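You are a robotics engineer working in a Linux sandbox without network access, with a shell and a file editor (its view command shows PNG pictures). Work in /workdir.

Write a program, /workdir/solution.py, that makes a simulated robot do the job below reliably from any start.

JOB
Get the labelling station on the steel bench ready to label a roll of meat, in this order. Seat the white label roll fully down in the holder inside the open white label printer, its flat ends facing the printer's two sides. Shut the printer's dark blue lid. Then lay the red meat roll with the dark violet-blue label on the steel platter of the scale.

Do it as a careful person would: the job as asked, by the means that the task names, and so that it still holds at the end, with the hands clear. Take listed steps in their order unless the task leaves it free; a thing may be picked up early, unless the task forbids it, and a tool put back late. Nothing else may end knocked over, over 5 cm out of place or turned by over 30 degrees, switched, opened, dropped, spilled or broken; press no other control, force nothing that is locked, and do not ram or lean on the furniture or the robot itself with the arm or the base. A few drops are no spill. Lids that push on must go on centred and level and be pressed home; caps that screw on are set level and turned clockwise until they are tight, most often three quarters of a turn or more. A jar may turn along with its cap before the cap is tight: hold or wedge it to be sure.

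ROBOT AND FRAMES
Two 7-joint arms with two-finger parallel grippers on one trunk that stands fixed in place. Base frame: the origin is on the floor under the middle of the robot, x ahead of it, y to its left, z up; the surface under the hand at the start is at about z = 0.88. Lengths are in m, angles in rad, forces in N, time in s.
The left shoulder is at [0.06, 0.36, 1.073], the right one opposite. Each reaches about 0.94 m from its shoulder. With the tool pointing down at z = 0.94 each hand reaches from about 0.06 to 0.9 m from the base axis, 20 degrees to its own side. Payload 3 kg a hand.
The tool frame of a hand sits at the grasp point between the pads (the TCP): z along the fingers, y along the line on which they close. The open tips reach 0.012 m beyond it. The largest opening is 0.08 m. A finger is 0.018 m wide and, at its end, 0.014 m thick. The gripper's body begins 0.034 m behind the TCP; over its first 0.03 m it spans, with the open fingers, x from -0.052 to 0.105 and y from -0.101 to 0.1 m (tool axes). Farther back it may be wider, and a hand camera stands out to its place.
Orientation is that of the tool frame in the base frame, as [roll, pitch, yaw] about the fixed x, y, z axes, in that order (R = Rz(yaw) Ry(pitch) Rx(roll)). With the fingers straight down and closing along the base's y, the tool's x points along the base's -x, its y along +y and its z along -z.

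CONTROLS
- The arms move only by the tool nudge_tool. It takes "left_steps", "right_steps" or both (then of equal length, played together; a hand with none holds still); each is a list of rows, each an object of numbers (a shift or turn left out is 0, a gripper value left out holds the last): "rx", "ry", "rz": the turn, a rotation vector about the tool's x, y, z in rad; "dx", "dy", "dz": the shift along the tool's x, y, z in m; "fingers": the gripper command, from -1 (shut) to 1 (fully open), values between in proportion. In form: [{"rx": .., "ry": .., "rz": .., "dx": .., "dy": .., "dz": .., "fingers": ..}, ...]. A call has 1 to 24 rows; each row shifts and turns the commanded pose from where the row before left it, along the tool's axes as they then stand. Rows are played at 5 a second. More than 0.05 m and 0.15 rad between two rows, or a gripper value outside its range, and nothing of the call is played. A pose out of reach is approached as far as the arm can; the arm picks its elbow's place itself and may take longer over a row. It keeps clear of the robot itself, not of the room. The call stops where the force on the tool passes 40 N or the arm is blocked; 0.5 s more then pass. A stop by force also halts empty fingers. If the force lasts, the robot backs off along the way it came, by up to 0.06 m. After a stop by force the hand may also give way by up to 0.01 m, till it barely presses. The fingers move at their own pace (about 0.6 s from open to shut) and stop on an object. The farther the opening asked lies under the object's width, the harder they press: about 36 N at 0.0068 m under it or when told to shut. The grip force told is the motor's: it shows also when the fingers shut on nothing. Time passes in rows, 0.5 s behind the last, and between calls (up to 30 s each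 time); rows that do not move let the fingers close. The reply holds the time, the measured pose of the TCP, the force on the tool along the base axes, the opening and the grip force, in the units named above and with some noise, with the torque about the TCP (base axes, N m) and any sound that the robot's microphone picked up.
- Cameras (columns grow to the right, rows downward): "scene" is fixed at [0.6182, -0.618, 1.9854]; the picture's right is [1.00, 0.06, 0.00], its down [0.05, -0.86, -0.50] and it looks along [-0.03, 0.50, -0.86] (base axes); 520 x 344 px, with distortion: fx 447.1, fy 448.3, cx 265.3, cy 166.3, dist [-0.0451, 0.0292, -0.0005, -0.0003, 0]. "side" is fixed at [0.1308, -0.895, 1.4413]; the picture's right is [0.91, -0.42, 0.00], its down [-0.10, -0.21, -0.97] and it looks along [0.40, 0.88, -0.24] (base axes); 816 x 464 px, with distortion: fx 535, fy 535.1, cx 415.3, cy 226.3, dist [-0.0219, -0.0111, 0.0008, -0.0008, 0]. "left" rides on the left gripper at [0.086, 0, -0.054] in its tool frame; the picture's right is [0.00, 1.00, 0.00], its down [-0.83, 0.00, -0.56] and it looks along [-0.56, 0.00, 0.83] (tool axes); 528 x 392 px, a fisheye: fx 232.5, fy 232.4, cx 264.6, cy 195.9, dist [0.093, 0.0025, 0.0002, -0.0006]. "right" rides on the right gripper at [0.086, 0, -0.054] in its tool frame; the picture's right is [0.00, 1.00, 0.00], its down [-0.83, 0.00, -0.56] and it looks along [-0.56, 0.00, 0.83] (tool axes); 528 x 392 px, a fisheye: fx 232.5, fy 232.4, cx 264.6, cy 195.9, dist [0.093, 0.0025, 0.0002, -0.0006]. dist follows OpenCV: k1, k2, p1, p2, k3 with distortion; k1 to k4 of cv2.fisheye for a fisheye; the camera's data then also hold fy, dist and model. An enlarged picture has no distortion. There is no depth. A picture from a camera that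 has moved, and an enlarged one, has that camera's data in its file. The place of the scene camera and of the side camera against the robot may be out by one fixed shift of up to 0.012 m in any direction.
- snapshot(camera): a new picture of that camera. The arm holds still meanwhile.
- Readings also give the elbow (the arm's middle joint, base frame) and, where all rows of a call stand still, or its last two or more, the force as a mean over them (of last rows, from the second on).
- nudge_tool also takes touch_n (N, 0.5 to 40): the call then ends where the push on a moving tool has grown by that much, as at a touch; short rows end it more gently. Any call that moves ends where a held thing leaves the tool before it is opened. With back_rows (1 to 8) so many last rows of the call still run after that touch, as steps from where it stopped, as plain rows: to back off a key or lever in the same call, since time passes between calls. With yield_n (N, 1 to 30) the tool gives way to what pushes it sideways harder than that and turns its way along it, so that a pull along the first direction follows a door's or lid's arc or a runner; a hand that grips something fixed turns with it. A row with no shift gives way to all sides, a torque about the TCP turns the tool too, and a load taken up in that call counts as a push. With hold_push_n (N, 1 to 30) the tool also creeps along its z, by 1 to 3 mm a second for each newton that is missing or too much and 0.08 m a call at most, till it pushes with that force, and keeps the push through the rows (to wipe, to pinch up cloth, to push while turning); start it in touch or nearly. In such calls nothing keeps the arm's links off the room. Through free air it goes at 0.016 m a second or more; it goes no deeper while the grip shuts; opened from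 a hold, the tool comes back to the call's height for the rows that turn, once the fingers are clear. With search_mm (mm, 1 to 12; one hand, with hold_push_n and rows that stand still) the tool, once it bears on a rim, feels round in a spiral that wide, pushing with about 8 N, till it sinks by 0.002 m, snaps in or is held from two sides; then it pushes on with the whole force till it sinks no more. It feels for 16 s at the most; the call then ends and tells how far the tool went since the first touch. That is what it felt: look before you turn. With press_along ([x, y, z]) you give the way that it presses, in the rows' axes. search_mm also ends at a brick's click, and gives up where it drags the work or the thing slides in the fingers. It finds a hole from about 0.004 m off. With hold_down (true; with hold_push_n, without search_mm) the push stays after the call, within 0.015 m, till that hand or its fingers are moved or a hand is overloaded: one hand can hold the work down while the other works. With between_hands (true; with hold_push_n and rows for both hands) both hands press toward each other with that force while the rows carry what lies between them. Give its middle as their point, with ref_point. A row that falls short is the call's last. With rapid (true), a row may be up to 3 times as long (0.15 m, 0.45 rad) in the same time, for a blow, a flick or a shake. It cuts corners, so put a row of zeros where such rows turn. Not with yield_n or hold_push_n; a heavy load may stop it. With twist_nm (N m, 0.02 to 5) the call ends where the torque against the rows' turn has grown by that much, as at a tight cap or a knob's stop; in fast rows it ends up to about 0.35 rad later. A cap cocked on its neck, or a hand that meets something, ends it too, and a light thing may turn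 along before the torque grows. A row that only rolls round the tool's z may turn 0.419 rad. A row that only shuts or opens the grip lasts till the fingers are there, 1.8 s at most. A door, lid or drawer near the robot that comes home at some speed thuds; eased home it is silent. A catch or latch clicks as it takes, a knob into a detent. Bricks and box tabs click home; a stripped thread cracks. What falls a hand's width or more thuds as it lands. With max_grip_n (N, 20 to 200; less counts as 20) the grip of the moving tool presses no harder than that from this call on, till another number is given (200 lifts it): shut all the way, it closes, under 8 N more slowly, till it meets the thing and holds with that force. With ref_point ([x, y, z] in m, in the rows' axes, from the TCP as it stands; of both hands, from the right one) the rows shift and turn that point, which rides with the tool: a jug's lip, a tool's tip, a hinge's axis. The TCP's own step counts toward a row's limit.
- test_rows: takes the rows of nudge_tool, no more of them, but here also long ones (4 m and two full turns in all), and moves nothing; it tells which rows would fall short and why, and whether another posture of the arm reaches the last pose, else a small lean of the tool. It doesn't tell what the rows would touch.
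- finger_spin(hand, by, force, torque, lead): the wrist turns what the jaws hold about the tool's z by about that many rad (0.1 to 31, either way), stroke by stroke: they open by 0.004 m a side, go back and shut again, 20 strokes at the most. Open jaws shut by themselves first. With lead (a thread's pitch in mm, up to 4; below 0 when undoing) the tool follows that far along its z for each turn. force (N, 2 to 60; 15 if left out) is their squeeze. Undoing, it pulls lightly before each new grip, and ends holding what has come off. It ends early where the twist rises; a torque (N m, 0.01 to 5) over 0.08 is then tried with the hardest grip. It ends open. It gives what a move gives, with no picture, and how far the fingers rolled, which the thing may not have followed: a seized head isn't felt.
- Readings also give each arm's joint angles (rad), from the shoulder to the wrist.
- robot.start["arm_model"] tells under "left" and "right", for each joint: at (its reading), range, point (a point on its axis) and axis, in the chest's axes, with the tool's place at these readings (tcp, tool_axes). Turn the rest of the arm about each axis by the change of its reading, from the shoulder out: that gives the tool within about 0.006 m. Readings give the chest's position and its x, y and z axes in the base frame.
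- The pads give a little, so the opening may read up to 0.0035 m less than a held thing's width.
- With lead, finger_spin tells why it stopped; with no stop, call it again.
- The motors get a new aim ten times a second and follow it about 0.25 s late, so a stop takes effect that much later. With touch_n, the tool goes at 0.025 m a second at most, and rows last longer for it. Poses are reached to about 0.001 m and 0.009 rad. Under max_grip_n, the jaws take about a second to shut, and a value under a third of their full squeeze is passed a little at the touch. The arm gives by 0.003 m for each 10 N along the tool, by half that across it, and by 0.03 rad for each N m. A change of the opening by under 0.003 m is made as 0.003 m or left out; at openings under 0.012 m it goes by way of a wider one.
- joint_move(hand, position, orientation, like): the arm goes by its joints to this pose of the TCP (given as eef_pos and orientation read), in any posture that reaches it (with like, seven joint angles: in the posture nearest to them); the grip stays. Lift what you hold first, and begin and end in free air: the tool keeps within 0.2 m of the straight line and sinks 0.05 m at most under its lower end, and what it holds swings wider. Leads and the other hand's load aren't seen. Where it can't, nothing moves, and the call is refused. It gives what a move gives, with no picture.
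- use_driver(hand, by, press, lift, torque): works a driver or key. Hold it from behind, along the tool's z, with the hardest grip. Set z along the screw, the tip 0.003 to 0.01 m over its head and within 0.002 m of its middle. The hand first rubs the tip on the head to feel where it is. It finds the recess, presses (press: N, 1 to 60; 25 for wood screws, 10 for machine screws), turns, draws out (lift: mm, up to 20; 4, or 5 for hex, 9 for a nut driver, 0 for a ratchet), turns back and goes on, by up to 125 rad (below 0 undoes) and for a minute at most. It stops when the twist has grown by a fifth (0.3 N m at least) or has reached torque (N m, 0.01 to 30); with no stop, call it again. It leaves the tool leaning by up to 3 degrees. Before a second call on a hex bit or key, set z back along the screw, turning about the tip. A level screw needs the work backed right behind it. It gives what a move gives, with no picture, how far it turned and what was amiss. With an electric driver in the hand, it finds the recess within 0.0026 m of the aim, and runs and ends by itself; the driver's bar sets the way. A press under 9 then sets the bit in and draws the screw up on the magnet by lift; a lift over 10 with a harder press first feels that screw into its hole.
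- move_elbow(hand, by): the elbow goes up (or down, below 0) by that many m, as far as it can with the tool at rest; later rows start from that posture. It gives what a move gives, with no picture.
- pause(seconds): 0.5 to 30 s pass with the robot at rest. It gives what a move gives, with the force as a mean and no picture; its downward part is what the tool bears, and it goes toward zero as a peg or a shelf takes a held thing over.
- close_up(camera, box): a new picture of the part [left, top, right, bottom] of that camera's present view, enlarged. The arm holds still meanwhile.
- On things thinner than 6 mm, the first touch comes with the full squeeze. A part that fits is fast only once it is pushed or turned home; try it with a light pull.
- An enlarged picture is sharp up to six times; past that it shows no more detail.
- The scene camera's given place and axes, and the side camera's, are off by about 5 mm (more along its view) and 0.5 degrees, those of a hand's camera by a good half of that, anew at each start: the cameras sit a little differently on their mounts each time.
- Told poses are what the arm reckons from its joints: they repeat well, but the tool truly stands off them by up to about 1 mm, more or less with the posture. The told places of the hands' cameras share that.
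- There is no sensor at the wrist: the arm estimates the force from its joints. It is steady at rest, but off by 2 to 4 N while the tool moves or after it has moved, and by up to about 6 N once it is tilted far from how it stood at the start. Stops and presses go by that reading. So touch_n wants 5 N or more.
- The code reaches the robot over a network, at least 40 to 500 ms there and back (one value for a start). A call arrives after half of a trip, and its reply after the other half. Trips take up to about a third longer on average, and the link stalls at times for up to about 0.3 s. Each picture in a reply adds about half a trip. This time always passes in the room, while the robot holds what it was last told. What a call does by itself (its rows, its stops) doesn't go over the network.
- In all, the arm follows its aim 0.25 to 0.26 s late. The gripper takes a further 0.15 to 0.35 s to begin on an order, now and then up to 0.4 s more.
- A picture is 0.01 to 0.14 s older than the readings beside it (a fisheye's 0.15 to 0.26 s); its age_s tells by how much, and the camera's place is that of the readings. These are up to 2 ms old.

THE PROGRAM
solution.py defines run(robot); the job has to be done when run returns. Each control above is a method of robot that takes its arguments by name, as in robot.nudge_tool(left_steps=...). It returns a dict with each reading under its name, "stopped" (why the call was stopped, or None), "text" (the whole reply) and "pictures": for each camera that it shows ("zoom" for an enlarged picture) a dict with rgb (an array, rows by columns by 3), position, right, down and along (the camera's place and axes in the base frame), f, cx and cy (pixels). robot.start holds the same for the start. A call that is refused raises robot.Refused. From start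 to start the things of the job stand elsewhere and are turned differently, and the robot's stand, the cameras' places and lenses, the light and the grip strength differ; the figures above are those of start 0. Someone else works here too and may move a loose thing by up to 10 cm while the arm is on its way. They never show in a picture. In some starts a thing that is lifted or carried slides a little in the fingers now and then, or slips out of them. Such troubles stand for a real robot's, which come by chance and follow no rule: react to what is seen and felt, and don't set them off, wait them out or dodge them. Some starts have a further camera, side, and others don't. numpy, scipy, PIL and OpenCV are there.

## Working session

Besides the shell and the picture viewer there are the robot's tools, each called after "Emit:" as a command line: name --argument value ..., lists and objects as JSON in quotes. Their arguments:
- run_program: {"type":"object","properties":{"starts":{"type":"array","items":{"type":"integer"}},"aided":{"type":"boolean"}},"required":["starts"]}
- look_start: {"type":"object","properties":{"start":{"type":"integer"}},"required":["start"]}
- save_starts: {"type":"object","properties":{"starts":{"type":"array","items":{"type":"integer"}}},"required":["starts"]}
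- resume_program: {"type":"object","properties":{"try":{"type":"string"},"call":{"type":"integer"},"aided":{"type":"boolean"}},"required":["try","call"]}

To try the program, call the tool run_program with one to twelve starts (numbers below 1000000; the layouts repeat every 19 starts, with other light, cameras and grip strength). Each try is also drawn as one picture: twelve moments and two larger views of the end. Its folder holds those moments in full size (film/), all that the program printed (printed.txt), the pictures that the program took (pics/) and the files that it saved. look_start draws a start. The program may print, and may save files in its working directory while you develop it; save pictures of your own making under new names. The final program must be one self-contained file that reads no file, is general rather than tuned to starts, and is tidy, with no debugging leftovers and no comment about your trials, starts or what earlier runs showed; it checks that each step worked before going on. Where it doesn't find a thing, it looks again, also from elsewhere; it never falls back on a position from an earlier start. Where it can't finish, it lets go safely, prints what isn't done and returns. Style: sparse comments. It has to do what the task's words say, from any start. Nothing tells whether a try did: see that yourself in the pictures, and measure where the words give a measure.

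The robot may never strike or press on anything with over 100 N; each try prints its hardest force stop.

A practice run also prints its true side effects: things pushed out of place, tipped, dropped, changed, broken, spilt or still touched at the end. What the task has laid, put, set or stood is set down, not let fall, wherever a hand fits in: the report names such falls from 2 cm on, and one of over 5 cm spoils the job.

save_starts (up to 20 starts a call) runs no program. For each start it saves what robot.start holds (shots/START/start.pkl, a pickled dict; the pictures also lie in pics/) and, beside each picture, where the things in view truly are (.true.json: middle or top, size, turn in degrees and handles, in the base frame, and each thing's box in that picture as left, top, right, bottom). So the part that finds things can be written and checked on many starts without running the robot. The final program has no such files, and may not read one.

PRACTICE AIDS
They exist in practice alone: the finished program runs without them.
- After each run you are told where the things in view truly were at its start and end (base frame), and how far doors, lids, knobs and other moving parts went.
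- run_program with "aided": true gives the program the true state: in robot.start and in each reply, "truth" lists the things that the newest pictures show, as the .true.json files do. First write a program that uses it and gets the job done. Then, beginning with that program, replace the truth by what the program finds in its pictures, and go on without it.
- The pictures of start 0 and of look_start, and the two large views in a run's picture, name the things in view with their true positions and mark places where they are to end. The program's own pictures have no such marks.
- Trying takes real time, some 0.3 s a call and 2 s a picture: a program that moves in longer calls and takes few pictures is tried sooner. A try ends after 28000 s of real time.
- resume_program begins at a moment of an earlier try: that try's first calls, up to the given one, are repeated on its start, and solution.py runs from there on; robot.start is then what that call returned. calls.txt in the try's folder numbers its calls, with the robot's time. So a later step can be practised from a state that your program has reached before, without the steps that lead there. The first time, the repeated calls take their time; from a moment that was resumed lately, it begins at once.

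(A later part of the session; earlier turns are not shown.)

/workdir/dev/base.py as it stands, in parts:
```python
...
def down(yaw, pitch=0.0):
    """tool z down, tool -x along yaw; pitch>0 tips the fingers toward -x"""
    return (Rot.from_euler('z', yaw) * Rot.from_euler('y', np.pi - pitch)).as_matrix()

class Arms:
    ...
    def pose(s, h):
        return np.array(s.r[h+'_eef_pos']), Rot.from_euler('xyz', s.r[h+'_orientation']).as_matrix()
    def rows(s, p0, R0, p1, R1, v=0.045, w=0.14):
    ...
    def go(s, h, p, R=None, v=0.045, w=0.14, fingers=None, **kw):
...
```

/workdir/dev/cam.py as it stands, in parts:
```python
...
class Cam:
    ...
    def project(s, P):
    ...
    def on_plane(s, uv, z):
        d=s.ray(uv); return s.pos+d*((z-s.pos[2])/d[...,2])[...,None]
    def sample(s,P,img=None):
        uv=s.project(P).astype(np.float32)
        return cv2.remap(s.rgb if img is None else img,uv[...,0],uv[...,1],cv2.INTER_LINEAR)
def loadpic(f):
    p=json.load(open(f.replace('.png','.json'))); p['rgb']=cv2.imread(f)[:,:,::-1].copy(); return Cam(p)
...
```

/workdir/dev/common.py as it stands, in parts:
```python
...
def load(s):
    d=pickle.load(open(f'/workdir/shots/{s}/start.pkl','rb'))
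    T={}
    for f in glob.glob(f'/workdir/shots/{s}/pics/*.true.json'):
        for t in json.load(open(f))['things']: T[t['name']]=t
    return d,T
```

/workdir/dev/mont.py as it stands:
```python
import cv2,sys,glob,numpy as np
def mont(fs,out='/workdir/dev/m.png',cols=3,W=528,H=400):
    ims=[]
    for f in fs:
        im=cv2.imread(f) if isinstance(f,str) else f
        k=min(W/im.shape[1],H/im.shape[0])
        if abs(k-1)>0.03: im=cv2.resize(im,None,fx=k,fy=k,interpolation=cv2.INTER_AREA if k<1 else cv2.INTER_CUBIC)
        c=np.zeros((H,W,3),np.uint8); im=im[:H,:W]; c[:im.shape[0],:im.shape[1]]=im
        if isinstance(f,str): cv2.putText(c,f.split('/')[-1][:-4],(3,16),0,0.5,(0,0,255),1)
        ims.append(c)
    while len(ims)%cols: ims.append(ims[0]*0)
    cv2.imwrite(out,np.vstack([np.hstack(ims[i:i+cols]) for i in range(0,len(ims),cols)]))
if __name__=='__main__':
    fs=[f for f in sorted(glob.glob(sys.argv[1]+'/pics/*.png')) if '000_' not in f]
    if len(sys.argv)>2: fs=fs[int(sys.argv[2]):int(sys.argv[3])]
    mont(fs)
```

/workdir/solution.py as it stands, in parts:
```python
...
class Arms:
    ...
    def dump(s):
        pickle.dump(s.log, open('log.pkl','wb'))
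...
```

Emit:
resume_program --try "runs/003_start0" --call 32 --aided true

```text
start 0: the program ran to its end; ended at 79 s after 35 calls; force stops 0; side effects: none; picture: runs/004_start0/film.png
truly, at the start (base frame, m): label roll middle [0.401, -0.099, 0.923], turned 84.0 degrees; label bay top [0.517, -0.328, 0.911], turned -110.0 degrees; printer lid middle [0.645, -0.375, 1.131], turned to 105.0 degrees (shut 0.0, open 105.0); one-pound ground sirloin roll middle [0.265, 0.261, 0.911], turned -73.0 degrees; scale platter top [0.766, 0.021, 0.98], turned -90.0 degrees; lid spring pin middle [0.411, -0.338, 1.001], slid to 0.007 (shut -0.001, open 0.007); lid release middle [0.379, -0.359, 0.997], turned to -0.0 degrees (shut 0.0, open 14.0)
truly, at the end (base frame, m): label roll middle [0.516, -0.328, 0.956], turned 70.0 degrees; printer lid middle [0.494, -0.32, 1.007], turned to 0.1 degrees (shut 0.0, open 105.0); one-pound ground sirloin roll middle [0.265, 0.261, 0.911], turned -73.0 degrees; scale platter top [0.766, 0.021, 0.98], turned -90.0 degrees; lid release middle [0.379, -0.359, 0.997], turned to -0.0 degrees (shut 0.0, open 14.0); lid spring pin middle [0.411, -0.338, 0.994], slid to 0.0003 (shut -0.001, open 0.007); chuck key middle [0.517, 0.101, 0.931], slid to -0.0 (shut 0.0, open 0.002); beef key middle [0.517, 0.156, 0.931], slid to -0.0 (shut 0.0, open 0.002); steak key middle [0.517, 0.046, 0.931], slid to -0.0 (shut 0.0, open 0.002); tare key middle [0.517, -0.009, 0.931], slid to -0.0 (shut 0.0, open 0.002); sale key middle [0.517, -0.064, 0.931], slid to -0.0 (shut 0.0, open 0.002); scanner key middle [0.55, 0.277, 0.911], slid to -0.0 (shut 0.0, open 0.002); print key middle [0.517, -0.119, 0.931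], slid to -0.0 (shut 0.0, open 0.002); label scale middle [0.7, 0.019, 0.93], turned -90.0 degrees; label printer middle [0.513, -0.331, 0.94], turned -110.0 degrees; date scanner middle [0.57, 0.28, 0.896], turned -82.0 degrees
truly, parts that move: printer lid turns from 0 (shut) to 105 (open) degrees: 105 at the start, 0.1 to 105 on the way, 0.1 at the end; lid spring pin slides from -1 (shut) to 7 (open) mm: 7 at the start, 0.3 to 7 on the way, 0.3 at the end; lid release turns from 0 (shut) to 14 (open) degrees: -0 at the start, -0 to 2 on the way, -0 at the end; thermometer key slides from 0 (shut) to 2 (open) mm: -0 at the start, -0 to -0 on the way, -0 at the end; scanner key slides from 0 (shut) to 2 (open) mm: -0 at the start, -0 to -0 on the way, -0 at the end; print key slides from 0 (shut) to 2 (open) mm: -0 at the start, -0 to -0 on the way, -0 at the end; sale key slides from 0 (shut) to 2 (open) mm: -0 at the start, -0 to -0 on the way, -0 at the end; tare key slides from 0 (shut) to 2 (open) mm: -0 at the start, -0 to -0 on the way, -0 at the end
l changed by as much as was asked; the commanded pose now lies on the row's line, as far along as the tool got [] t 47.7
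['chest position: [0.0, -0.0, 1.073]', 'chest axes: [[1.0, 0.0, 0.0], [0.0, 1.0, 0.0], [0.0, 0.0, 1.0]]', "stopped in row 2 (right hand): the force on the tool changed by as much as was asked; the commanded pose now lies on the row's line, as far along as the tool got"] []
[0.1]
go right [ 0.4052 -0.287   1.015 ] err [ 0.   0.  10.7] [0.002 0.    0.001] F [-0.6, -0.3, 2.0] w 0.0 stopped in row 3 (right hand): the force on the tool changed by as much as was asked; the commanded pose now lies on the row's line, as far along as the tool got [] t 49.0
['chest position: [0.0, -0.0, 1.073]', 'chest axes: [[1.0, 0.0, 0.0], [0.0, 1.0, 0.0], [0.0, 0.0, 1.0]]', "stopped in row 3 (right hand): the force on the tool changed by as much as was asked; the commanded pose now lies on the row's line, as far along as the tool got"] []
[0.1]
go right [ 0.4052 -0.287   1.1757] err [-1.1 -0.1 -0.3] [-0.    -0.005 -0.001] F [-0.1, 0.4, -0.4] w 0.0801 None [] t 50.5
[0.1]
go right [ 0.35 -0.35  1.3 ] err [ 0.8 -0.9 -0.3] [-0.009  0.004 -0.001] F [0.8, 1.0, 0.1] w 0.0801 None [] t 51.9
go left [0.265 0.261 1.061] err [-0.1  0.5  0.3] [-0.002  0.003 -0.   ] F [-0.4, 0.2, 0.9] w 0.0801 None [] t 54.5
go left [0.265 0.261 0.915] err [ 2. -1. 56.] [0.002 0.    0.004] F [-0.5, -0.1, -0.5] w 0.0801 None [] t 56.5
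0.0 21.0
go left [0.265 0.261 1.061] err [-0.7 -0.4  0.1] [0. 0. 0.] F [0.2, 0.4, -0.4] w 0.0 None [] t 62.4
[{'name': 'one-pound ground sirloin roll', 'centre': [0.265, 0.261, 0.911], 'size': [0.166, 0.063, 0.062], 'yaw': -73.0, 'tilt': 0, 'foot_top_z': [0.88, 0.941]}]
[0.2, 0.5, -0.5] [0.01, 0.03, -0.02]
go left [0.72 0.02 1.06] err [ 0.7  2.7 -0.7] [-0.     0.002 -0.003] F [-0.8, -1.8, 0.0] w 0.0 None [] t 68.7
[{'name': 'one-pound ground sirloin roll', 'centre': [0.265, 0.261, 0.911], 'size': [0.166, 0.063, 0.062], 'yaw': -73.0, 'tilt': 0, 'foot_top_z': [0.88, 0.941]}]
go left [0.72 0.02 1.  ] err [ 0.5 -1.  -1. ] [-0.     0.003 -0.003] F [0.2, 1.0, 0.7] w 0.0 None [] t 72.5
go left [0.72 0.02 1.12] err [0.1 0.4 0.1] [-0.002  0.002  0.004] F [-0.7, -1.2, -0.4] w 0.0795 None [] t 76.5
go left [0.5  0.1  1.25] err [ 1.   0.7 -0.4] [ 0.006 -0.    -0.006] F [-0.4, -0.2, -0.8] w 0.0795 None [] t 79.0
[{'name': 'one-pound ground sirloin roll', 'centre': [0.265, 0.261, 0.911], 'size': [0.166, 0.063, 0.062], 'yaw': -73.0, 'tilt': 0, 'foot_top_z': [0.88, 0.941]}]
```

```bash
cd /workdir; head -c 3000 runs/004_start0/printed.txt | cut -c1-330; ls runs/004_start0/pics | grep png | tr '\n' ' '; python3 dev/mont.py runs/004_start0 5 14
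```

```text
go right [ 0.4639 -0.3087  1.1669] err [-0.1 -0.1  0.4] [-0.007  0.    -0.001] F [-2.5, 1.2, 0.0] w 0.0 None [] t 40.8
40 [39.4]
go right [ 0.4301 -0.2964  1.1202] err [-0.5 -0.2 -0.1] [ 0.004 -0.002 -0.001] F [-1.7, 0.7, 1.0] w 0.0 None [] t 42.1
25 [24.5]
go right [ 0.4109 -0.2894  1.0733] err [-0.3  0.4 -0. ] [ 0.004 -0.    -0.   ] F [0.6, 0.1, 0.5] w 0.0 None [] t 43.4
12 [11.8]
go right [ 0.4048 -0.2872  1.0465] err [ 0.2 -0.1  0.3] [-0.006  0.005 -0.   ] F [-1.1, 0.2, 0.2] w 0.0 None [] t 44.5
5 [5.2]
go right [ 0.405  -0.2873  1.015 ] err [ 0.3  0.3 10.7] [0.004 0.002 0.001] F [-0.4, -0.4, 2.1] w 0.0 stopped in row 7 (right hand): the force on the tool changed by as much as was asked; the commanded pose now lies on the row's line, as far along as the tool got [] t 46.5
['chest axes: [[1.0, 0.0, 0.0], [0.0, 1.0, 0.0], [0.0, 0.0, 1.0]]', 'heard: click', "stopped in row 7 (right hand): the force on the tool changed by as much as was asked; the commanded pose now lies on the row's line, as far along as the tool got"] ['heard']
[0.1]
go right [ 0.4053 -0.287   1.015 ] err [-0.1  0.  10.7] [0.004 0.002 0.001] F [-2.5, -0.6, -0.3] w 0.0 stopped in row 2 (right hand): the force on the tool changed by as much as was asked; the commanded pose now lies on the row's line, as far along as the tool got [] t 47.7
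['chest position: [0.0, -0.0, 1.073]', 'chest axes: [[1.0, 0.0, 0.0], [0.0, 1.0, 0.0], [0.0, 0.0, 1.0]]', "stopped in row 2 (right hand): the force on the tool changed by as much as was asked; the commanded pose now lies on the row's line, as far along as the tool got"] []
[0.1]
go right [ 0.4052 -0.287   1.015 ] err [ 0.   0.  10.7] [0.002 0.    0.001] F [-0.6, -0.3, 2.0] w 0.0 stopped in row 3 (right hand): the force on the tool changed by as much as was asked; the commanded pose now lies on the row's line, as far along as the tool got [] t 49.0
['chest position: [0.0, -0.0, 1.073]', 'chest axes: [[1.0, 0.0, 0.0], [0.0, 1.0, 0.0], [0.0, 0.0, 1.0]]', "stopped in row 3 (right hand): the force on the tool changed by as much as was asked; the commanded pose now lies on the row's line, as far along as the tool got"] []
[0.1]
go right [ 0.4052 -0.287   1.1757] err [-1.1 -0.1 -0.3] [-0.    -0.005 -0.001] F [-0.1, 0.4, -0.4] w 0.0801 None [] t 50.5
[0.1]
go right [ 0.35 -0.35  1.3 ] err [ 0.8 -0.9 -0.3] [-0.009  0.004 -0.001] F [0.8, 1.0, 0.1] w 0.0801 None [] t 51.9
go left [0.265 0.261 1.061] err [-0.1  0.5  0.3] [-0.002  0.003 -0.   ] F [-0.4, 0.2, 0.9] w 0.0801 None [] t 54.5
go left [0.265 0.261 0.915] err [ 2. -1. 56.] [0.002 0.    0.004] F [-0.5, -0.1, -0.5] w 0.0801 None [] t 56.5
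0.0 21.0
go left [0.265 0.261 1.061] err [-0.7 -0.4  0.1] [0. 0. 0.] F [0.2, 0.4, -0.4] w 0.0 None [] t 62.4
[{'name': 'one-pound ground sirloin roll', 'centre': [0.265, 0.261, 0.911], 'size': [0.166, 0.063, 0.062], 'yaw': -73.0, 'tilt': 0, 'foot_top_z': [0.88, 0.941]}]
[0.2, 0.5, -0.5] [0.01, 0.03, -0.02]
go left [0.72 0.02 1.06] err [ 0.7  2.7 -0.7] [-0.     0.002 
040_side.png 041_scene.png 044_side.png 046_side.png 049_side.png 051_side.png 053_zoom.png 055_zoom.png 058_zoom.png 060_right.png 064_left.png 066_left.png 070_left.png 074_left.png 080_left.png 
```

View /workdir/dev/m.png

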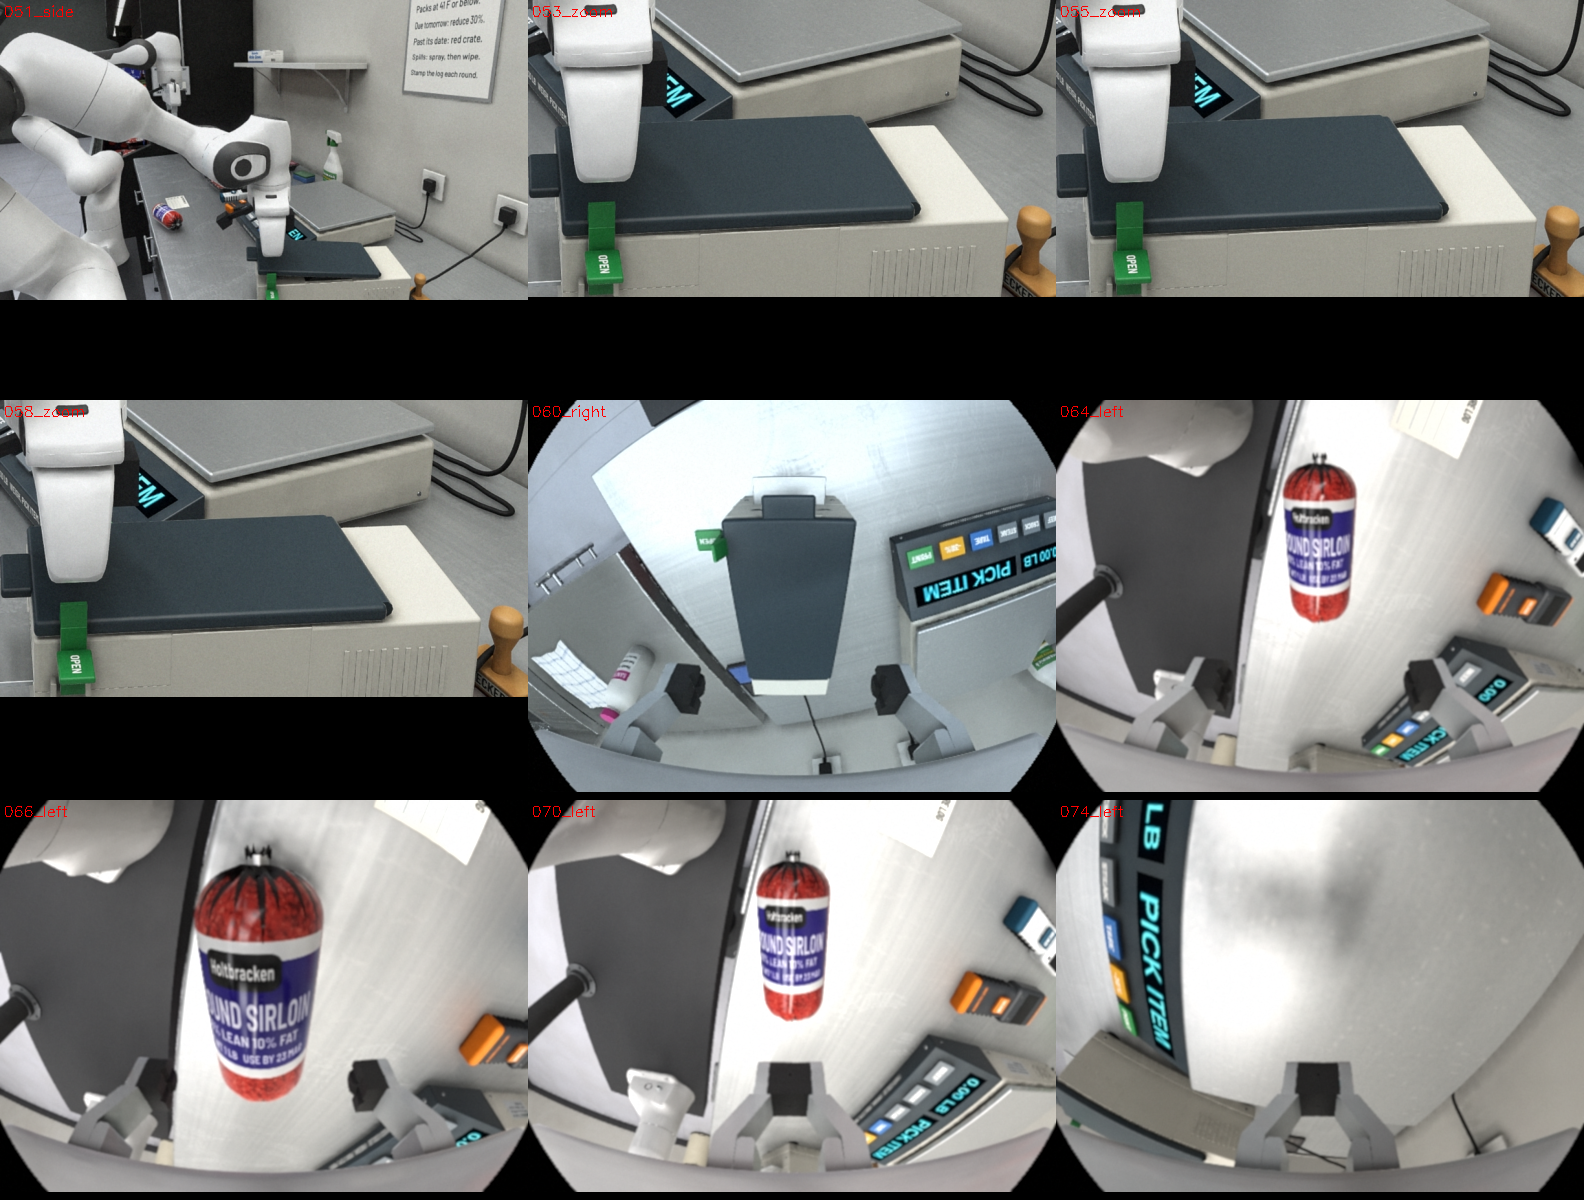

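```bash
cd /workdir; cat dev/base.py dev/cam.py > solution.py; cat >> solution.py <<'EOF'

def run(robot):
    A=Arms(robot)
    A.go('left',[0.33,0.42,1.25],down(0))
    meat=np.array([0.265,0.261,0.911]); my=np.radians(-73)
    r=A.go('left', meat+[0,0,0.15], down(my)); print(r['left_joint angles'])
    def test(h,p,R):
        p0,R0=A.pose(h)
        r=robot.test_rows(**{h+'_steps':A.rows(p0,R0,np.array(p),R,9,9)})
        print(np.round(p,3),{k:v for k,v in r.items() if k not in('truth','text')}, r['text'])
    test('left',meat,down(my))
    test('left',meat,down(my,0.3))
    test('left',meat,down(my,-0.3))
    test('left',meat+[0.1,0,0],down(my))
    test('left',meat,down(my+np.pi-0.01))
    test('left',[0.95,0.0,1.0],down(0))
    r=A.go('left', meat+[0,0,0.004], down(my),v=0.02); print(r['text'])
    r=robot.move_elbow(hand='left',by=-0.1); print(r['text'][-400:]); A.r=r
    r=A.go('left', meat+[0,0,0.004], down(my),v=0.02); print(r['left_joint angles'],r['text'][-300:])
EOF
```

```text
(no output)
```

Emit:
run_program --starts '[0]' --aided true

```text
start 0: the program ran to its end; ended at 9 s after 11 calls; force stops 0; side effects: none; picture: runs/005_start0/film.png
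truly, at the start (base frame, m): label roll middle [0.401, -0.099, 0.923], turned 84.0 degrees; label bay top [0.517, -0.328, 0.911], turned -110.0 degrees; printer lid middle [0.645, -0.375, 1.131], turned to 105.0 degrees (shut 0.0, open 105.0); one-pound ground sirloin roll middle [0.265, 0.261, 0.911], turned -73.0 degrees; scale platter top [0.766, 0.021, 0.98], turned -90.0 degrees; lid spring pin middle [0.411, -0.338, 1.001], slid to 0.007 (shut -0.001, open 0.007); lid release middle [0.379, -0.359, 0.997], turned to -0.0 degrees (shut 0.0, open 14.0)
truly, at the end (base frame, m): label roll middle [0.401, -0.099, 0.923], turned 84.0 degrees; label bay top [0.517, -0.328, 0.911], turned -110.0 degrees; printer lid middle [0.645, -0.375, 1.131], turned to 105.0 degrees (shut 0.0, open 105.0); one-pound ground sirloin roll middle [0.265, 0.261, 0.911], turned -73.0 degrees; scale platter top [0.766, 0.021, 0.98], turned -90.0 degrees; log card middle [0.33, 0.45, 0.88], turned -90.0 degrees; middle drawer middle [0.397, 0.33, 0.745], slid to 0.0 (shut 0.0, open 0.4); beef key middle [0.517, 0.156, 0.931], slid to -0.0 (shut 0.0, open 0.002); scanner key middle [0.55, 0.277, 0.911], slid to -0.0 (shut 0.0, open 0.002); chuck key middle [0.517, 0.101, 0.931], slid to -0.0 (shut 0.0, open 0.002); thermometer key middle [0.548, 0.382, 0.913], slid to -0.0 (shut 0.0, open 0.002); date scanner middle [0.57, 0.28, 0.896], turned -82.0 degrees; infrared thermometer middle [0.565, 0.38, 0.897], turned -96.0 degrees; steak key middle [0.517, 0.046, 0.931], slid to -0.0 (shut 0.0, open 0.002); tare key middle [0.517, -0.009, 0.931], slid to -0.0 (shut 0.0, open 0.002); sale key middle [0.517, -0.064, 0.931], slid to -0.0 (shut 0.0, open 0.002)
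truly, parts that move: printer lid turns from 0 (shut) to 105 (open) degrees: 105 at the start, 105 to 105 on the way, 105 at the end; lid spring pin slides from -1 (shut) to 7 (open) mm: 7 at the start, 7 to 7 on the way, 7 at the end; lid release turns from 0 (shut) to 14 (open) degrees: -0 at the start, -0 to -0 on the way, -0 at the end; thermometer key slides from 0 (shut) to 2 (open) mm: -0 at the start, -0 to -0 on the way, -0 at the end; scanner key slides from 0 (shut) to 2 (open) mm: -0 at the start, -0 to -0 on the way, -0 at the end; beef key slides from 0 (shut) to 2 (open) mm: -0 at the start, -0 to -0 on the way, -0 at the end; chuck key slides from 0 (shut) to 2 (open) mm: -0 at the start, -0 to -0 on the way, -0 at the end; middle drawer slides from 0 (shut) to 400 (open) mm: 0 at the start, 0 to 0 on the way, 0 at the end
all short: row 1 (row 1: joint 2, 4 at its end (1 is at the shoulder); short by 0.058 m and 1.204 rad; no clear posture reaches the last pose from here; it does with the tool turned by [0.07, -0.244, 0.0] rad about the base axes)
[0.95 0.   1.  ] {'stopped': None, 'left hand would fall short': 'row 1 (row 1: the arm is stretched; short by 0.169 m and 0.297 rad; no clear posture reaches the last pose from here)', 'pictures': {}} left hand would fall short: row 1 (row 1: the arm is stretched; short by 0.169 m and 0.297 rad; no clear posture reaches the last pose from here)
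go left [0.265 0.261 0.915] err [ 1.7 -0.6 56.1] [ 0.001  0.004 -0.001] F [1.4, 1.4, -1.5] w 0.0801 None [] t 7.2
clock: 7.2
left_eef_pos: [0.2667, 0.2604, 0.9711]
left_orientation: [-3.141, -0.004, 1.869]
left_contact_force: [1.4, 1.4, -1.5]
left_torque: [-0.19, -0.04, 0.12]
left_width: 0.0801
left_gripper_force: 0.1
left_joint angles: [1.426, -1.723, -1.077, 3.033, -1.094, 1.777, 0.056]
left_elbow: [0.086, 0.6849, 1.0641]
left hand out of reach, approached as far as the arm can: row 6 (row 6: joint 2, 4 at its end (1 is at the shoulder); short by 0.019 m and 0.0 rad)
right_eef_pos: [0.4152, -0.3589, 1.435]
right_orientation: [-3.141, 0.0, 3.142]
right_contact_force: [0.2, 0.5, -0.1]
right_torque: [0.13, -0.07, -0.16]
right_width: 0.0801
right_gripper_force: 0.1
right_joint angles: [0.098, -0.379, -0.059, 1.487, -0.024, 2.033, 0.031]
right_elbow: [0.02, -0.369, 1.3971]
left joints allow a turn about the tool's z of: [0.698, 0.0]
chest position: [0.0001, -0.0, 1.073]
chest axes: [[1.0, -0.0003, 0.0], [0.0003, 1.0, 0.0], [0.0, 0.0, 1.0]]
f_pos: [0.4153, -0.3587, 1.4349]
right_orientation: [-3.141, 0.0, 3.142]
right_contact_force: [0.2, 0.5, -0.1]
right_torque: [0.15, -0.07, -0.16]
right_width: 0.0801
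right_gripper_force: 0.1
right_joint angles: [0.098, -0.379, -0.059, 1.487, -0.024, 2.033, 0.031]
right_elbow: [0.0209, -0.369, 1.3969]
chest position: [0.0, -0.0, 1.073]
chest axes: [[1.0, 0.0, 0.0], [0.0, 1.0, 0.0], [0.0, 0.0, 1.0]]
go left [0.265 0.261 0.915] err [ 1.5 -0.5 56.1] [ 0.001  0.004 -0.001] F [1.4, 1.3, -1.5] w 0.0801 None [] t 8.9
[1.426, -1.723, -1.075, 3.033, -1.093, 1.777, 0.056] 0801
right_gripper_force: 0.1
right_joint angles: [0.098, -0.379, -0.059, 1.487, -0.024, 2.033, 0.031]
right_elbow: [0.0209, -0.369, 1.3969]
left joints allow a turn about the tool's z of: [0.698, 0.0]
chest position: [0.0, -0.0, 1.073]
chest axes: [[1.0, 0.0, 0.0], [0.0, 1.0, 0.0], [0.0, 0.0, 1.0]]
```

```bash
cd /workdir; cat runs/005_start0/printed.txt
```

```text
go left [0.33 0.42 1.25] err [-1.  -0.1  0.3] [ 0.004 -0.002  0.002] F [0.3, 0.3, 1.2] w 0.0801 None [] t 2.4
go left [0.265 0.261 1.061] err [ 0.6  0.7 -1.4] [ 0.001  0.004 -0.001] F [0.3, 0.9, 0.4] w 0.0801 None [] t 5.0
[0.867, -1.206, -0.368, 2.939, -0.349, 1.398, -0.478]
[0.265 0.261 0.911] {'stopped': None, 'left hand would fall short': 'row 1 (row 1: joint 2, 4 at its end (1 is at the shoulder); short by 0.059 m and 0.0 rad; no clear posture reaches the last pose from here; it does with the tool turned by [-0.07, 0.244, 0.0] rad about the base axes)', 'pictures': {}} left hand would fall short: row 1 (row 1: joint 2, 4 at its end (1 is at the shoulder); short by 0.059 m and 0.0 rad; no clear posture reaches the last pose from here; it does with the tool turned by [-0.07, 0.244, 0.0] rad about the base axes)
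[0.265 0.261 0.911] {'stopped': None, 'left hand would fall short': 'row 1 (row 1: joint 2, 4 at its end (1 is at the shoulder); short by 0.094 m and 0.192 rad; another posture of the arm reaches the last pose)', 'pictures': {}} left hand would fall short: row 1 (row 1: joint 2, 4 at its end (1 is at the shoulder); short by 0.094 m and 0.192 rad; another posture of the arm reaches the last pose)
[0.265 0.261 0.911] {'stopped': None, 'every row is in reach': '', 'pictures': {}} every row is in reach
[0.365 0.261 0.911] {'stopped': None, 'every row is in reach': '', 'pictures': {}} every row is in reach
[0.265 0.261 0.911] {'stopped': None, 'left hand would fall short': 'row 1 (row 1: joint 2, 4 at its end (1 is at the shoulder); short by 0.058 m and 1.204 rad; no clear posture reaches the last pose from here; it does with the tool turned by [0.07, -0.244, 0.0] rad about the base axes)', 'pictures': {}} left hand would fall short: row 1 (row 1: joint 2, 4 at its end (1 is at the shoulder); short by 0.058 m and 1.204 rad; no clear posture reaches the last pose from here; it does with the tool turned by [0.07, -0.244, 0.0] rad about the base axes)
[0.95 0.   1.  ] {'stopped': None, 'left hand would fall short': 'row 1 (row 1: the arm is stretched; short by 0.169 m and 0.297 rad; no clear posture reaches the last pose from here)', 'pictures': {}} left hand would fall short: row 1 (row 1: the arm is stretched; short by 0.169 m and 0.297 rad; no clear posture reaches the last pose from here)
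go left [0.265 0.261 0.915] err [ 1.7 -0.6 56.1] [ 0.001  0.004 -0.001] F [1.4, 1.4, -1.5] w 0.0801 None [] t 7.2
clock: 7.2
left_eef_pos: [0.2667, 0.2604, 0.9711]
left_orientation: [-3.141, -0.004, 1.869]
left_contact_force: [1.4, 1.4, -1.5]
left_torque: [-0.19, -0.04, 0.12]
left_width: 0.0801
left_gripper_force: 0.1
left_joint angles: [1.426, -1.723, -1.077, 3.033, -1.094, 1.777, 0.056]
left_elbow: [0.086, 0.6849, 1.0641]
left hand out of reach, approached as far as the arm can: row 6 (row 6: joint 2, 4 at its end (1 is at the shoulder); short by 0.019 m and 0.0 rad)
right_eef_pos: [0.4152, -0.3589, 1.435]
right_orientation: [-3.141, 0.0, 3.142]
right_contact_force: [0.2, 0.5, -0.1]
right_torque: [0.13, -0.07, -0.16]
right_width: 0.0801
right_gripper_force: 0.1
right_joint angles: [0.098, -0.379, -0.059, 1.487, -0.024, 2.033, 0.031]
right_elbow: [0.02, -0.369, 1.3971]
left joints allow a turn about the tool's z of: [0.698, 0.0]
chest position: [0.0001, -0.0, 1.073]
chest axes: [[1.0, -0.0003, 0.0], [0.0003, 1.0, 0.0], [0.0, 0.0, 1.0]]
f_pos: [0.4153, -0.3587, 1.4349]
right_orientation: [-3.141, 0.0, 3.142]
right_contact_force: [0.2, 0.5, -0.1]
right_torque: [0.15, -0.07, -0.16]
right_width: 0.0801
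right_gripper_force: 0.1
right_joint angles: [0.098, -0.379, -0.059, 1.487, -0.024, 2.033, 0.031]
right_elbow: [0.0209, -0.369, 1.3969]
chest position: [0.0, -0.0, 1.073]
chest axes: [[1.0, 0.0, 0.0], [0.0, 1.0, 0.0], [0.0, 0.0, 1.0]]
go left [0.265 0.261 0.915] err [ 1.5 -0.5 56.1] [ 0.001  0.004 -0.001] F [1.4, 1.3, -1.5] w 0.0801 None [] t 8.9
[1.426, -1.723, -1.075, 3.033, -1.093, 1.777, 0.056] 0801
right_gripper_force: 0.1
right_joint angles: [0.098, -0.379, -0.059, 1.487, -0.024, 2.033, 0.031]
right_elbow: [0.0209, -0.369, 1.3969]
left joints allow a turn about the tool's z of: [0.698, 0.0]
chest position: [0.0, -0.0, 1.073]
chest axes: [[1.0, 0.0, 0.0], [0.0, 1.0, 0.0], [0.0, 0.0, 1.0]]
```

```bash
cd /workdir; python3 -c "
import sys; sys.path.insert(0,'dev')
from cam import *; from common import *
import pickle
log=pickle.load(open('runs/004_start0/log.pkl','rb'))
seen={}
for tag,r in log:
    for t in r['truth']: seen[t['name']]=t
log=pickle.load(open('runs/002_start0/log.pkl','rb'))
for tag,r in log:
    for t in r['truth']: seen[t['name']]=t
for n,t in seen.items(): print(n,{k:v for k,v in t.items() if k in('centre','top','size','yaw','foot_top_z')})
# finger profile
c=loadpic('runs/003_start0/pics/003_zoom.png'); print(c.rgb.shape)
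yaw=np.radians(62); n=np.array([np.cos(yaw),np.sin(yaw),0]); l=np.array([-np.sin(yaw),np.cos(yaw),0]); o=np.array([0.35,-0.3,1.2])
u,v=np.meshgrid(np.arange(0.12,-0.12,-0.0003),np.arange(0.08,-0.03,-0.0003))
im=c.sample(o+u[...,None]*l+v[...,None]*[0,0,1])[:,:,::-1].copy()
for x in np.arange(0,0.24,0.01): cv2.line(im,(int(x/0.0003),0),(int(x/0.0003),480),(0,200,255),1)
for y in np.arange(0,0.11,0.01): cv2.line(im,(0,int(y/0.0003)),(800,int(y/0.0003)),(0,200,255),1)
# scale, ortho on keypad slope and platter
d,T=load(5); c=Cam(d['pictures']['left']); o=np.array(T['scale platter']['top'])
u,v=np.meshgrid(np.arange(-0.32,0.20,0.001),np.arange(0.2,-0.2,-0.001))
ims=[im]
c=loadpic('runs/002_start0/pics/013_left.png'); o=np.array([0.766,0.021,0.98])
z=np.where(u<-0.15,0.933+(u+0.25)*0.364,0.98)
for c in [loadpic('runs/002_start0/pics/013_left.png'),Cam(load(0)[0]['pictures']['scene']),Cam(load(0)[0]['pictures']['right'])]:
    i2=c.sample(np.stack([o[0]+u,o[1]+v,z],-1))[:,:,::-1].copy()
    for x in np.arange(0.02,0.52,0.05): cv2.line(i2,(int(round(x*1000)),0),(int(round(x*1000)),400),(0,0,255),1)
    for y in np.arange(0,0.4,0.05): cv2.line(i2,(0,int(round(y*1000))),(520,int(round(y*1000))),(0,0,255),1)
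    ims.append(i2)
from mont import mont
mont(ims,cols=2,W=800,H=400)
# shelf
a=Cam(load(0)[0]['pictures']['side']); 
b=Cam(load(5)[0]['pictures']['scene'])
for z in (1.36,1.40,1.42,1.45): print(z,np.round(b.on_plane(np.array([[148.,215.],[0,248.]]),z)-[0.05,0.15,0],3).tolist(), a.project(b.on_plane(np.array([148.,215.]),z)-[0.05,0.15,0]))
"
```

```text
label roll {'centre': [0.401, -0.099, 0.923], 'size': [0.062, 0.085, 0.085], 'yaw': 84.0, 'foot_top_z': [0.88, 0.965]}
label bay {'top': [0.517, -0.328, 0.911], 'size': [0.068, 0.096], 'yaw': -110.0}
printer lid {'centre': [0.645, -0.375, 1.131]}
one-pound ground sirloin roll {'centre': [0.265, 0.261, 0.911], 'size': [0.166, 0.063, 0.062], 'yaw': -73.0, 'foot_top_z': [0.88, 0.941]}
scale platter {'top': [0.766, 0.021, 0.98], 'size': [0.33, 0.28], 'yaw': -90.0}
lid spring pin {'centre': [0.411, -0.338, 1.001]}
lid release {'centre': [0.379, -0.359, 0.997]}
label printer {'centre': [0.513, -0.331, 0.94], 'size': [0.14, 0.352, 0.12], 'yaw': -110.0, 'foot_top_z': [0.88, 1.0]}
print key {'centre': [0.517, -0.119, 0.931]}
sale key {'centre': [0.517, -0.064, 0.931]}
log card {'centre': [0.33, 0.45, 0.88], 'size': [0.127, 0.076, 0.0], 'yaw': -90.0, 'foot_top_z': [0.88, 0.88]}
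tare key {'centre': [0.517, -0.009, 0.931]}
rubber stamp {'centre': [0.74, -0.402, 0.918], 'size': [0.062, 0.031, 0.076], 'yaw': -93.0, 'foot_top_z': [0.88, 0.956]}
thermometer key {'centre': [0.548, 0.382, 0.913]}
infrared thermometer {'centre': [0.565, 0.38, 0.897], 'size': [0.05, 0.141, 0.034], 'yaw': -96.0, 'foot_top_z': [0.88, 0.914]}
scanner key {'centre': [0.55, 0.277, 0.911]}
right drawer {'centre': [0.397, -0.21, 0.745]}
steak key {'centre': [0.517, 0.046, 0.931]}
small ground beef pack {'centre': [0.57, 0.54, 0.905], 'size': [0.172, 0.148, 0.049], 'yaw': -85.0, 'foot_top_z': [0.88, 0.929]}
beef key {'centre': [0.517, 0.156, 0.931]}
chuck key {'centre': [0.517, 0.101, 0.931]}
date scanner {'centre': [0.57, 0.28, 0.896], 'size': [0.062, 0.166, 0.032], 'yaw': -82.0, 'foot_top_z': [0.88, 0.912]}
middle drawer {'centre': [0.397, 0.33, 0.745]}
label scale {'centre': [0.7, 0.019, 0.93], 'size': [0.342, 0.42, 0.1], 'yaw': -90.0, 'foot_top_z': [0.88, 0.98]}
label scale cord {'centre': [0.981, -0.008, 0.89]}
ink pad {'centre': [0.76, -0.5, 0.888], 'size': [0.11, 0.144, 0.016], 'yaw': -90.0, 'foot_top_z': [0.88, 0.896]}
label printer cord {'centre': [0.855, -0.4, 0.946]}
bottle cap {'centre': [0.6, -0.77, 1.054], 'size': [0.042, 0.042, 0.016], 'yaw': -90.0, 'foot_top_z': [1.046, 1.062]}
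(459, 816, 3)
1.36 [[0.801, 0.151, 1.36], [1.038, 0.126, 1.36]] [491.37341857 133.33124096]
1.4 [[0.798, 0.192, 1.4], [1.014, 0.168, 1.4]] [481.38838081 114.87611089]
1.42 [[0.796, 0.212, 1.42], [1.002, 0.19, 1.42]] [476.54541394 105.93252624]
1.45 [[0.794, 0.242, 1.45], [0.983, 0.222, 1.45]] [469.46027497  92.85734922]
```

View /workdir/dev/m.png

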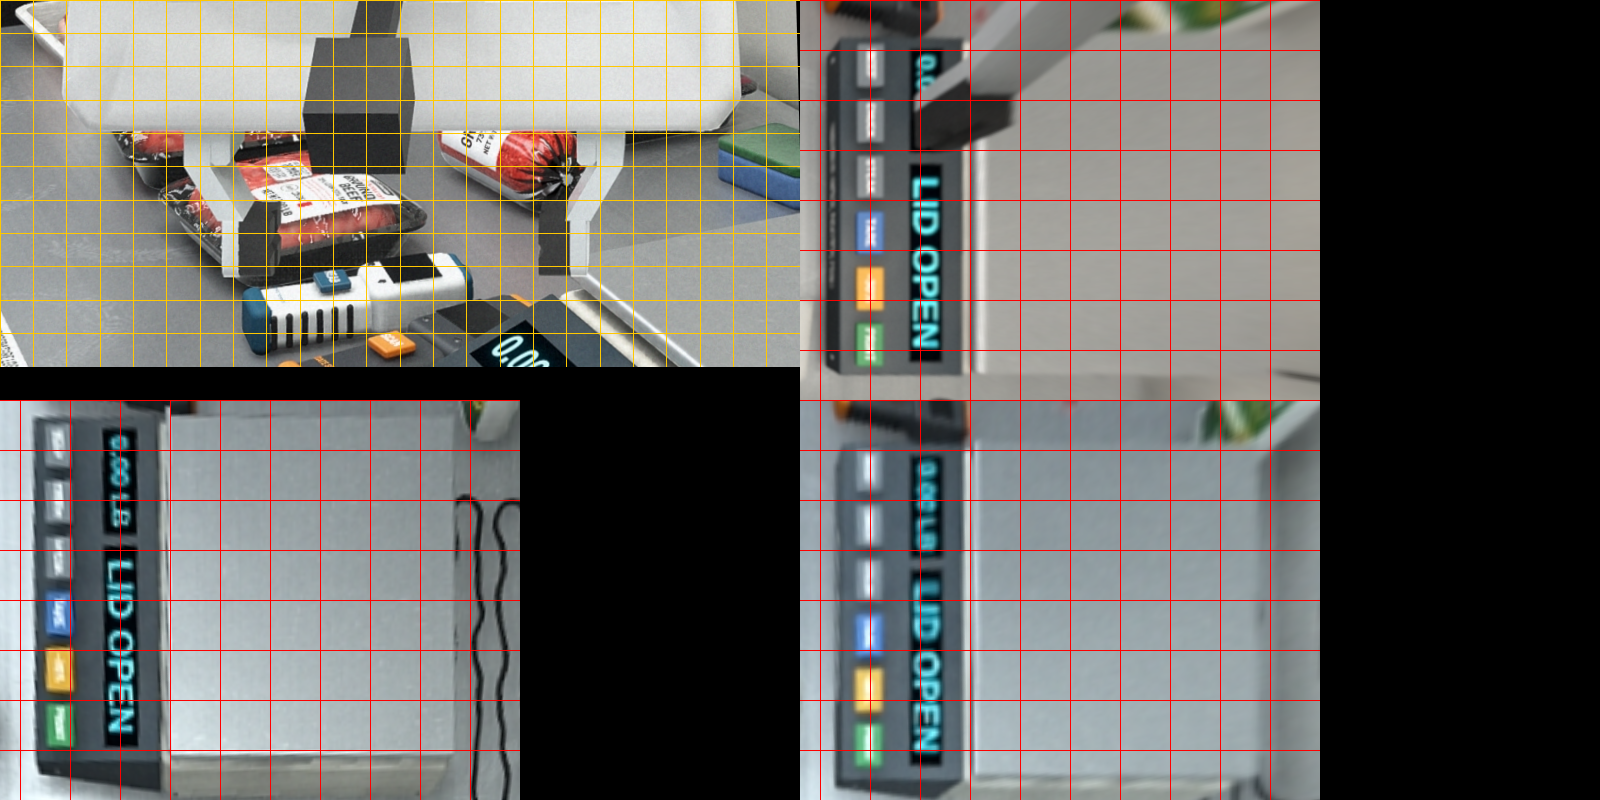

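```bash
cd /workdir; cat > dev/aided.py <<'EOF'
import pickle
import numpy as np, cv2
from scipy.spatial.transform import Rotation as Rot
BENCH=0.88; UP=np.array([0,0,1.0])
SHOULDER={'left':np.array([0.06,0.36,1.073]),'right':np.array([0.06,-0.36,1.073])}
SIDE={'left':1,'right':-1}
def rz(a): return Rot.from_euler('z',a).as_matrix()
def down(yaw,ax=0.0,ay=0.0):
    return rz(yaw)@np.diag([-1.,1,-1])@Rot.from_rotvec([ax,ay,0]).as_matrix()
def wrap(a,c=0.0,per=2*np.pi): return (a-c+per/2)%per-per/2+c
def split(hand,p,R):
    z=R[:,2]; ax=np.cross(-UP,z); n=np.linalg.norm(ax)
    lean=ax/n*np.arctan2(n,-z[2]) if n>1e-9 else np.zeros(3)
    x=-(Rot.from_rotvec(-lean).as_matrix()@R)[:,0]
    d=p-SHOULDER[hand]
    return wrap(np.arctan2(x[1],x[0]),np.arctan2(d[1],d[0])-SIDE[hand]*np.pi/4),lean
def span(hand,p,R):
    w=p-0.207*R[:,2]-SHOULDER[hand]; h=w@R[:,2]
    return np.hypot(h,np.linalg.norm(w-h*R[:,2])-0.088)
def steps(hand,poses,speed,turn):
    out=[]
    for (p0,R0),(p1,R1) in zip(poses,poses[1:]):
        (a0,l0),(a1,l1)=split(hand,p0,R0),split(hand,p1,R1)
        n=max(1,int(np.ceil(max(np.linalg.norm(p1-p0)/speed,(abs(a1-a0)+np.linalg.norm(l1-l0))/turn))))
        q,Q=p0,R0
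        for t in np.arange(1,n+1)/n:
            p=p0+t*(p1-p0); R=Rot.from_rotvec(l0+t*(l1-l0)).as_matrix()@down(a0+t*(a1-a0))
            out.append(dict(zip(('dx','dy','dz','rx','ry','rz'),map(float,[*(Q.T@(p-q)),*Rot.from_matrix(Q.T@R).as_rotvec()]))))
            q,Q=p,R
    return out
class Job:
    def __init__(s,robot):
        s.robot=robot; s.r=robot.start; s.log=[('start',robot.start)]; s.T={}; s.note(robot.start)
    def note(s,r):
        for t in r['truth']:
            o=s.T.get(t['name'])
            if o and t['name'] in('label roll','one-pound ground sirloin roll') and not s.holding and np.linalg.norm(np.subtract(o['centre'],t['centre']))>0.004: print('MOVED',t['name'],o['centre'],o['yaw'],t['centre'],t['yaw'],t['tilt'],'hands',s.r['right_eef_pos'],s.r['left_eef_pos'])
            s.T[t['name']]=t
    holding=False
    def pose(s,h): return np.array(s.r[h+'_eef_pos']),Rot.from_euler('xyz',s.r[h+'_orientation']).as_matrix()
    def play(s,h,rows,**kw):
        for i in range(0,len(rows),24):
            s.r=s.robot.nudge_tool(**{h+'_steps':rows[i:i+24]},**kw)
            if s.r.get('heard'): print('heard',s.r['heard'])
            for k in s.r:
                if 'reach' in k: print(k,s.r[k])
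            if s.r['stopped']:
                if 'touch_n' not in kw or 'changed by' not in s.r['stopped']: print('STOP',s.r['stopped'])
                return False
        return True
    def go(s,h,*poses,speed=0.045,turn=0.14,fingers=None,**kw):
        rows=steps(h,[s.pose(h),*poses],speed,turn)
        if fingers is not None: rows[0]['fingers']=fingers
        return s.play(h,rows,**kw)
    def ok(s,h,*poses):
        r=s.robot.test_rows(**{h+'_steps':steps(h,[s.pose(h),*poses],0.4,1.0)})
        return 'every row is in reach' in r
    def snap(s,cam,tag):
        r=s.robot.snapshot(camera=cam); s.note(r); s.log.append((tag,{**s.r,**r})); return r
    def zoom(s,cam,box,tag):
        r=s.robot.close_up(camera=cam,box=box); s.note(r); s.log.append((tag,{**s.r,**r})); return r
    def park(s,h): s.go(h,(np.array([0.36,SIDE[h]*0.58,1.3]),down(0)))
    def rel(s,h,n):
        p,R=s.pose(h); t=s.T[n]; print('  in hand',n[:5],np.round(R.T@(np.array(t['centre'])-p),3),t['yaw'],t['tilt'],s.r[h+'_width'],s.r[h+'_gripper_force'])
    def run(s):
        ROLL,MEAT='label roll','one-pound ground sirloin roll'
        s.go('left',(np.array([0.34,0.28,1.28]),down(0))); s.go('right',(np.array([0.34,-0.15,1.28]),down(0)))
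        s.snap('left','survey'); s.snap('right','survey')
        s.park('left')
        t=s.T['printer lid']; yaw=np.radians(-20); F=rz(yaw); 
        bay=np.array(s.T['label bay']['top'])*[1,1,0]
        P=lambda u,v,z: bay+F@[u,v,z]
        for tag,q,dy in [('p_m50',(-0.03,0.02,1.15),-0.8),('p_90',(-0.04,-0.01,1.13),np.pi/2),('p_high',(0,0,1.17),0),('p_low',(0,0,1.075),0)]:
            s.go('right',(P(*q),down(yaw+dy))); s.snap('right',tag)
        s.go('right',(P(-0.03,0,1.15),down(yaw)))
        for attempt in range(3):
            for k in range(3):
                t=s.T[ROLL]; c=np.array(t['centre']); 
                if abs(t['tilt'])>30 or c[2]>0.93 or c[2]<0.9: print('ODD ROLL',t); return
                a=wrap(np.radians(t['yaw'])+np.pi/2,0.3,np.pi); R=down(a)
                s.go('right',(c+0.17*UP,R),fingers=1); s.snap('right','r_high')
                if np.linalg.norm(s.T[ROLL]['centre']-c)>0.004: continue
                s.go('right',(c+0.085*UP,R),speed=0.03); s.snap('right','r_low')
                if np.linalg.norm(s.T[ROLL]['centre']-c)>0.004: continue
                s.go('right',(c+0.029*UP,R),speed=0.02,touch_n=8); s.snap('right','r_at')
                if np.linalg.norm(s.T[ROLL]['centre']-c)>0.004: s.go('right',(c+0.17*UP,R)); continue
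                break
            s.play('right',[dict(fingers=-1),{}]); s.holding=True
            ok=s.go('right',(c*[1,1,0]+1.095*UP,R),speed=0.025); s.snap('right','r_held'); s.rel('right',ROLL)
            ok=ok and s.go('right',(P(0,0,1.095),down(yaw)),speed=0.025); s.snap('right','r_over'); s.rel('right',ROLL)
            if s.r['right_width']<0.05:
                s.r=s.robot.pause(seconds=2); s.snap('scene','drop'); s.snap('right','drop'); print('DROPPED',s.T[ROLL]); s.holding=False; continue
            p,R=s.pose('right'); off=R.T@(np.array(s.T[ROLL]['centre'])-p)
            R=down(yaw)
            s.go('right',(P(0,0,1.05)-R@off,R),speed=0.02)
            s.go('right',(P(0,0,0.948)-R@off,R),speed=0.01,touch_n=12); s.snap('right','r_in'); s.rel('right',ROLL); print(s.T[ROLL]['centre'],s.r['right_eef_pos'])
            s.play('right',[dict(fingers=0.068/0.04-1),{},{}])
            s.go('right',(s.pose('right')[0]*[1,1,0]+1.09*UP,R),speed=0.02,touch_n=15); s.snap('right','r_seated'); s.holding=False
            break
        def lid(a,rad,off):
            a=np.radians(a); return P(0.103-rad*np.cos(a)+off*np.sin(a),0,1.007+rad*np.sin(a)+off*np.cos(a)),down(yaw)
        s.go('right',(P(0,0,1.33),down(yaw)),(lid(105,0.255,0.035)[0]*[1,1,0]+1.33*UP,down(yaw)),fingers=-1)
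        s.go('right',lid(105,0.255,0.035),speed=0.02,touch_n=8)
        s.go('right',*[lid(a,r,0.019) for a,r in [(100,.255),(85,.25),(70,.25),(55,.245),(40,.23),(25,.225),(12,.225),(4,.225)]],speed=0.02)
        s.go('right',(P(-0.12,0,1.018),down(yaw)),speed=0.004,touch_n=25); print('lid z',s.r['right_eef_pos'][2])
        s.go('right',(P(-0.1,0,1.15),down(yaw)),fingers=1); s.snap('right','shut'); print('lid',s.T['printer lid']['now'])
        s.park('right')
        for attempt in range(3):
            for k in range(3):
                t=s.T[MEAT]; c=np.array(t['centre'])
                if c[2]<0.9: print('ODD MEAT',t); return
                h='left' if span('left',c,down(0))>0.23 else 'right'
                if h=='right' and k==0: s.park('left')
                a=wrap(np.radians(t['yaw']),-SIDE[h]*0.5,np.pi); R=down(a)
                s.go(h,(c+0.19*UP,R),fingers=1); s.snap(h,'m_high')
                if np.linalg.norm(s.T[MEAT]['centre']-c)>0.004: continue
                s.go(h,(c+0.075*UP,R),speed=0.03); s.snap(h,'m_low')
                if np.linalg.norm(s.T[MEAT]['centre']-c)>0.004: continue
                s.go(h,(c+0.004*UP,R),speed=0.02,touch_n=8); s.snap(h,'m_at')
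                if np.linalg.norm(s.T[MEAT]['centre']-c)>0.004: s.go(h,(c+0.17*UP,R)); continue
                break
            s.play(h,[dict(fingers=-1),{},{},{},{}],max_grip_n=30); s.holding=True
            ok=s.go(h,(c*[1,1,0]+1.05*UP,R),speed=0.025); s.snap(h,'m_held'); s.rel(h,MEAT)
            top=np.array(s.T['scale platter']['top']); R=down(-SIDE[h]*np.pi/2)
            for back in (0.02,0.04,0.06,0.08):
                goal=top+[-back,0.04*SIDE[h],0.035]
                if span(h,goal+0.035*UP,R)<0.69: break
            print('back',back,span(h,goal+0.035*UP,R))
            ok=ok and s.go(h,(goal+0.035*UP,R),speed=0.025); s.snap(h,'m_over'); s.rel(h,MEAT)
            if s.r[h+'_width']<0.04:
                s.r=s.robot.pause(seconds=2); s.snap('scene','drop'); s.snap(h,'drop'); print('DROPPED',s.T[MEAT]); s.holding=False; continue
            s.go(h,(goal-0.012*UP,R),speed=0.005,touch_n=7); print('placed z',s.r[h+'_eef_pos'])
            s.play(h,[dict(fingers=1),{},{}])
            s.go(h,(goal+0.06*UP,R),speed=0.02); s.go(h,(top+[-0.2,0,0.2],down(0))); s.snap(h,'m_done'); print(s.T[MEAT])
            break
def run(robot):
    j=Job(robot)
    try: j.run()
    finally: pickle.dump(j.log,open('log.pkl','wb'))
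EOF
cp dev/aided.py solution.py; df -h /workdir | tail -1
```

```text
/dev/vda        252G  1.5G   80G   2% /
```

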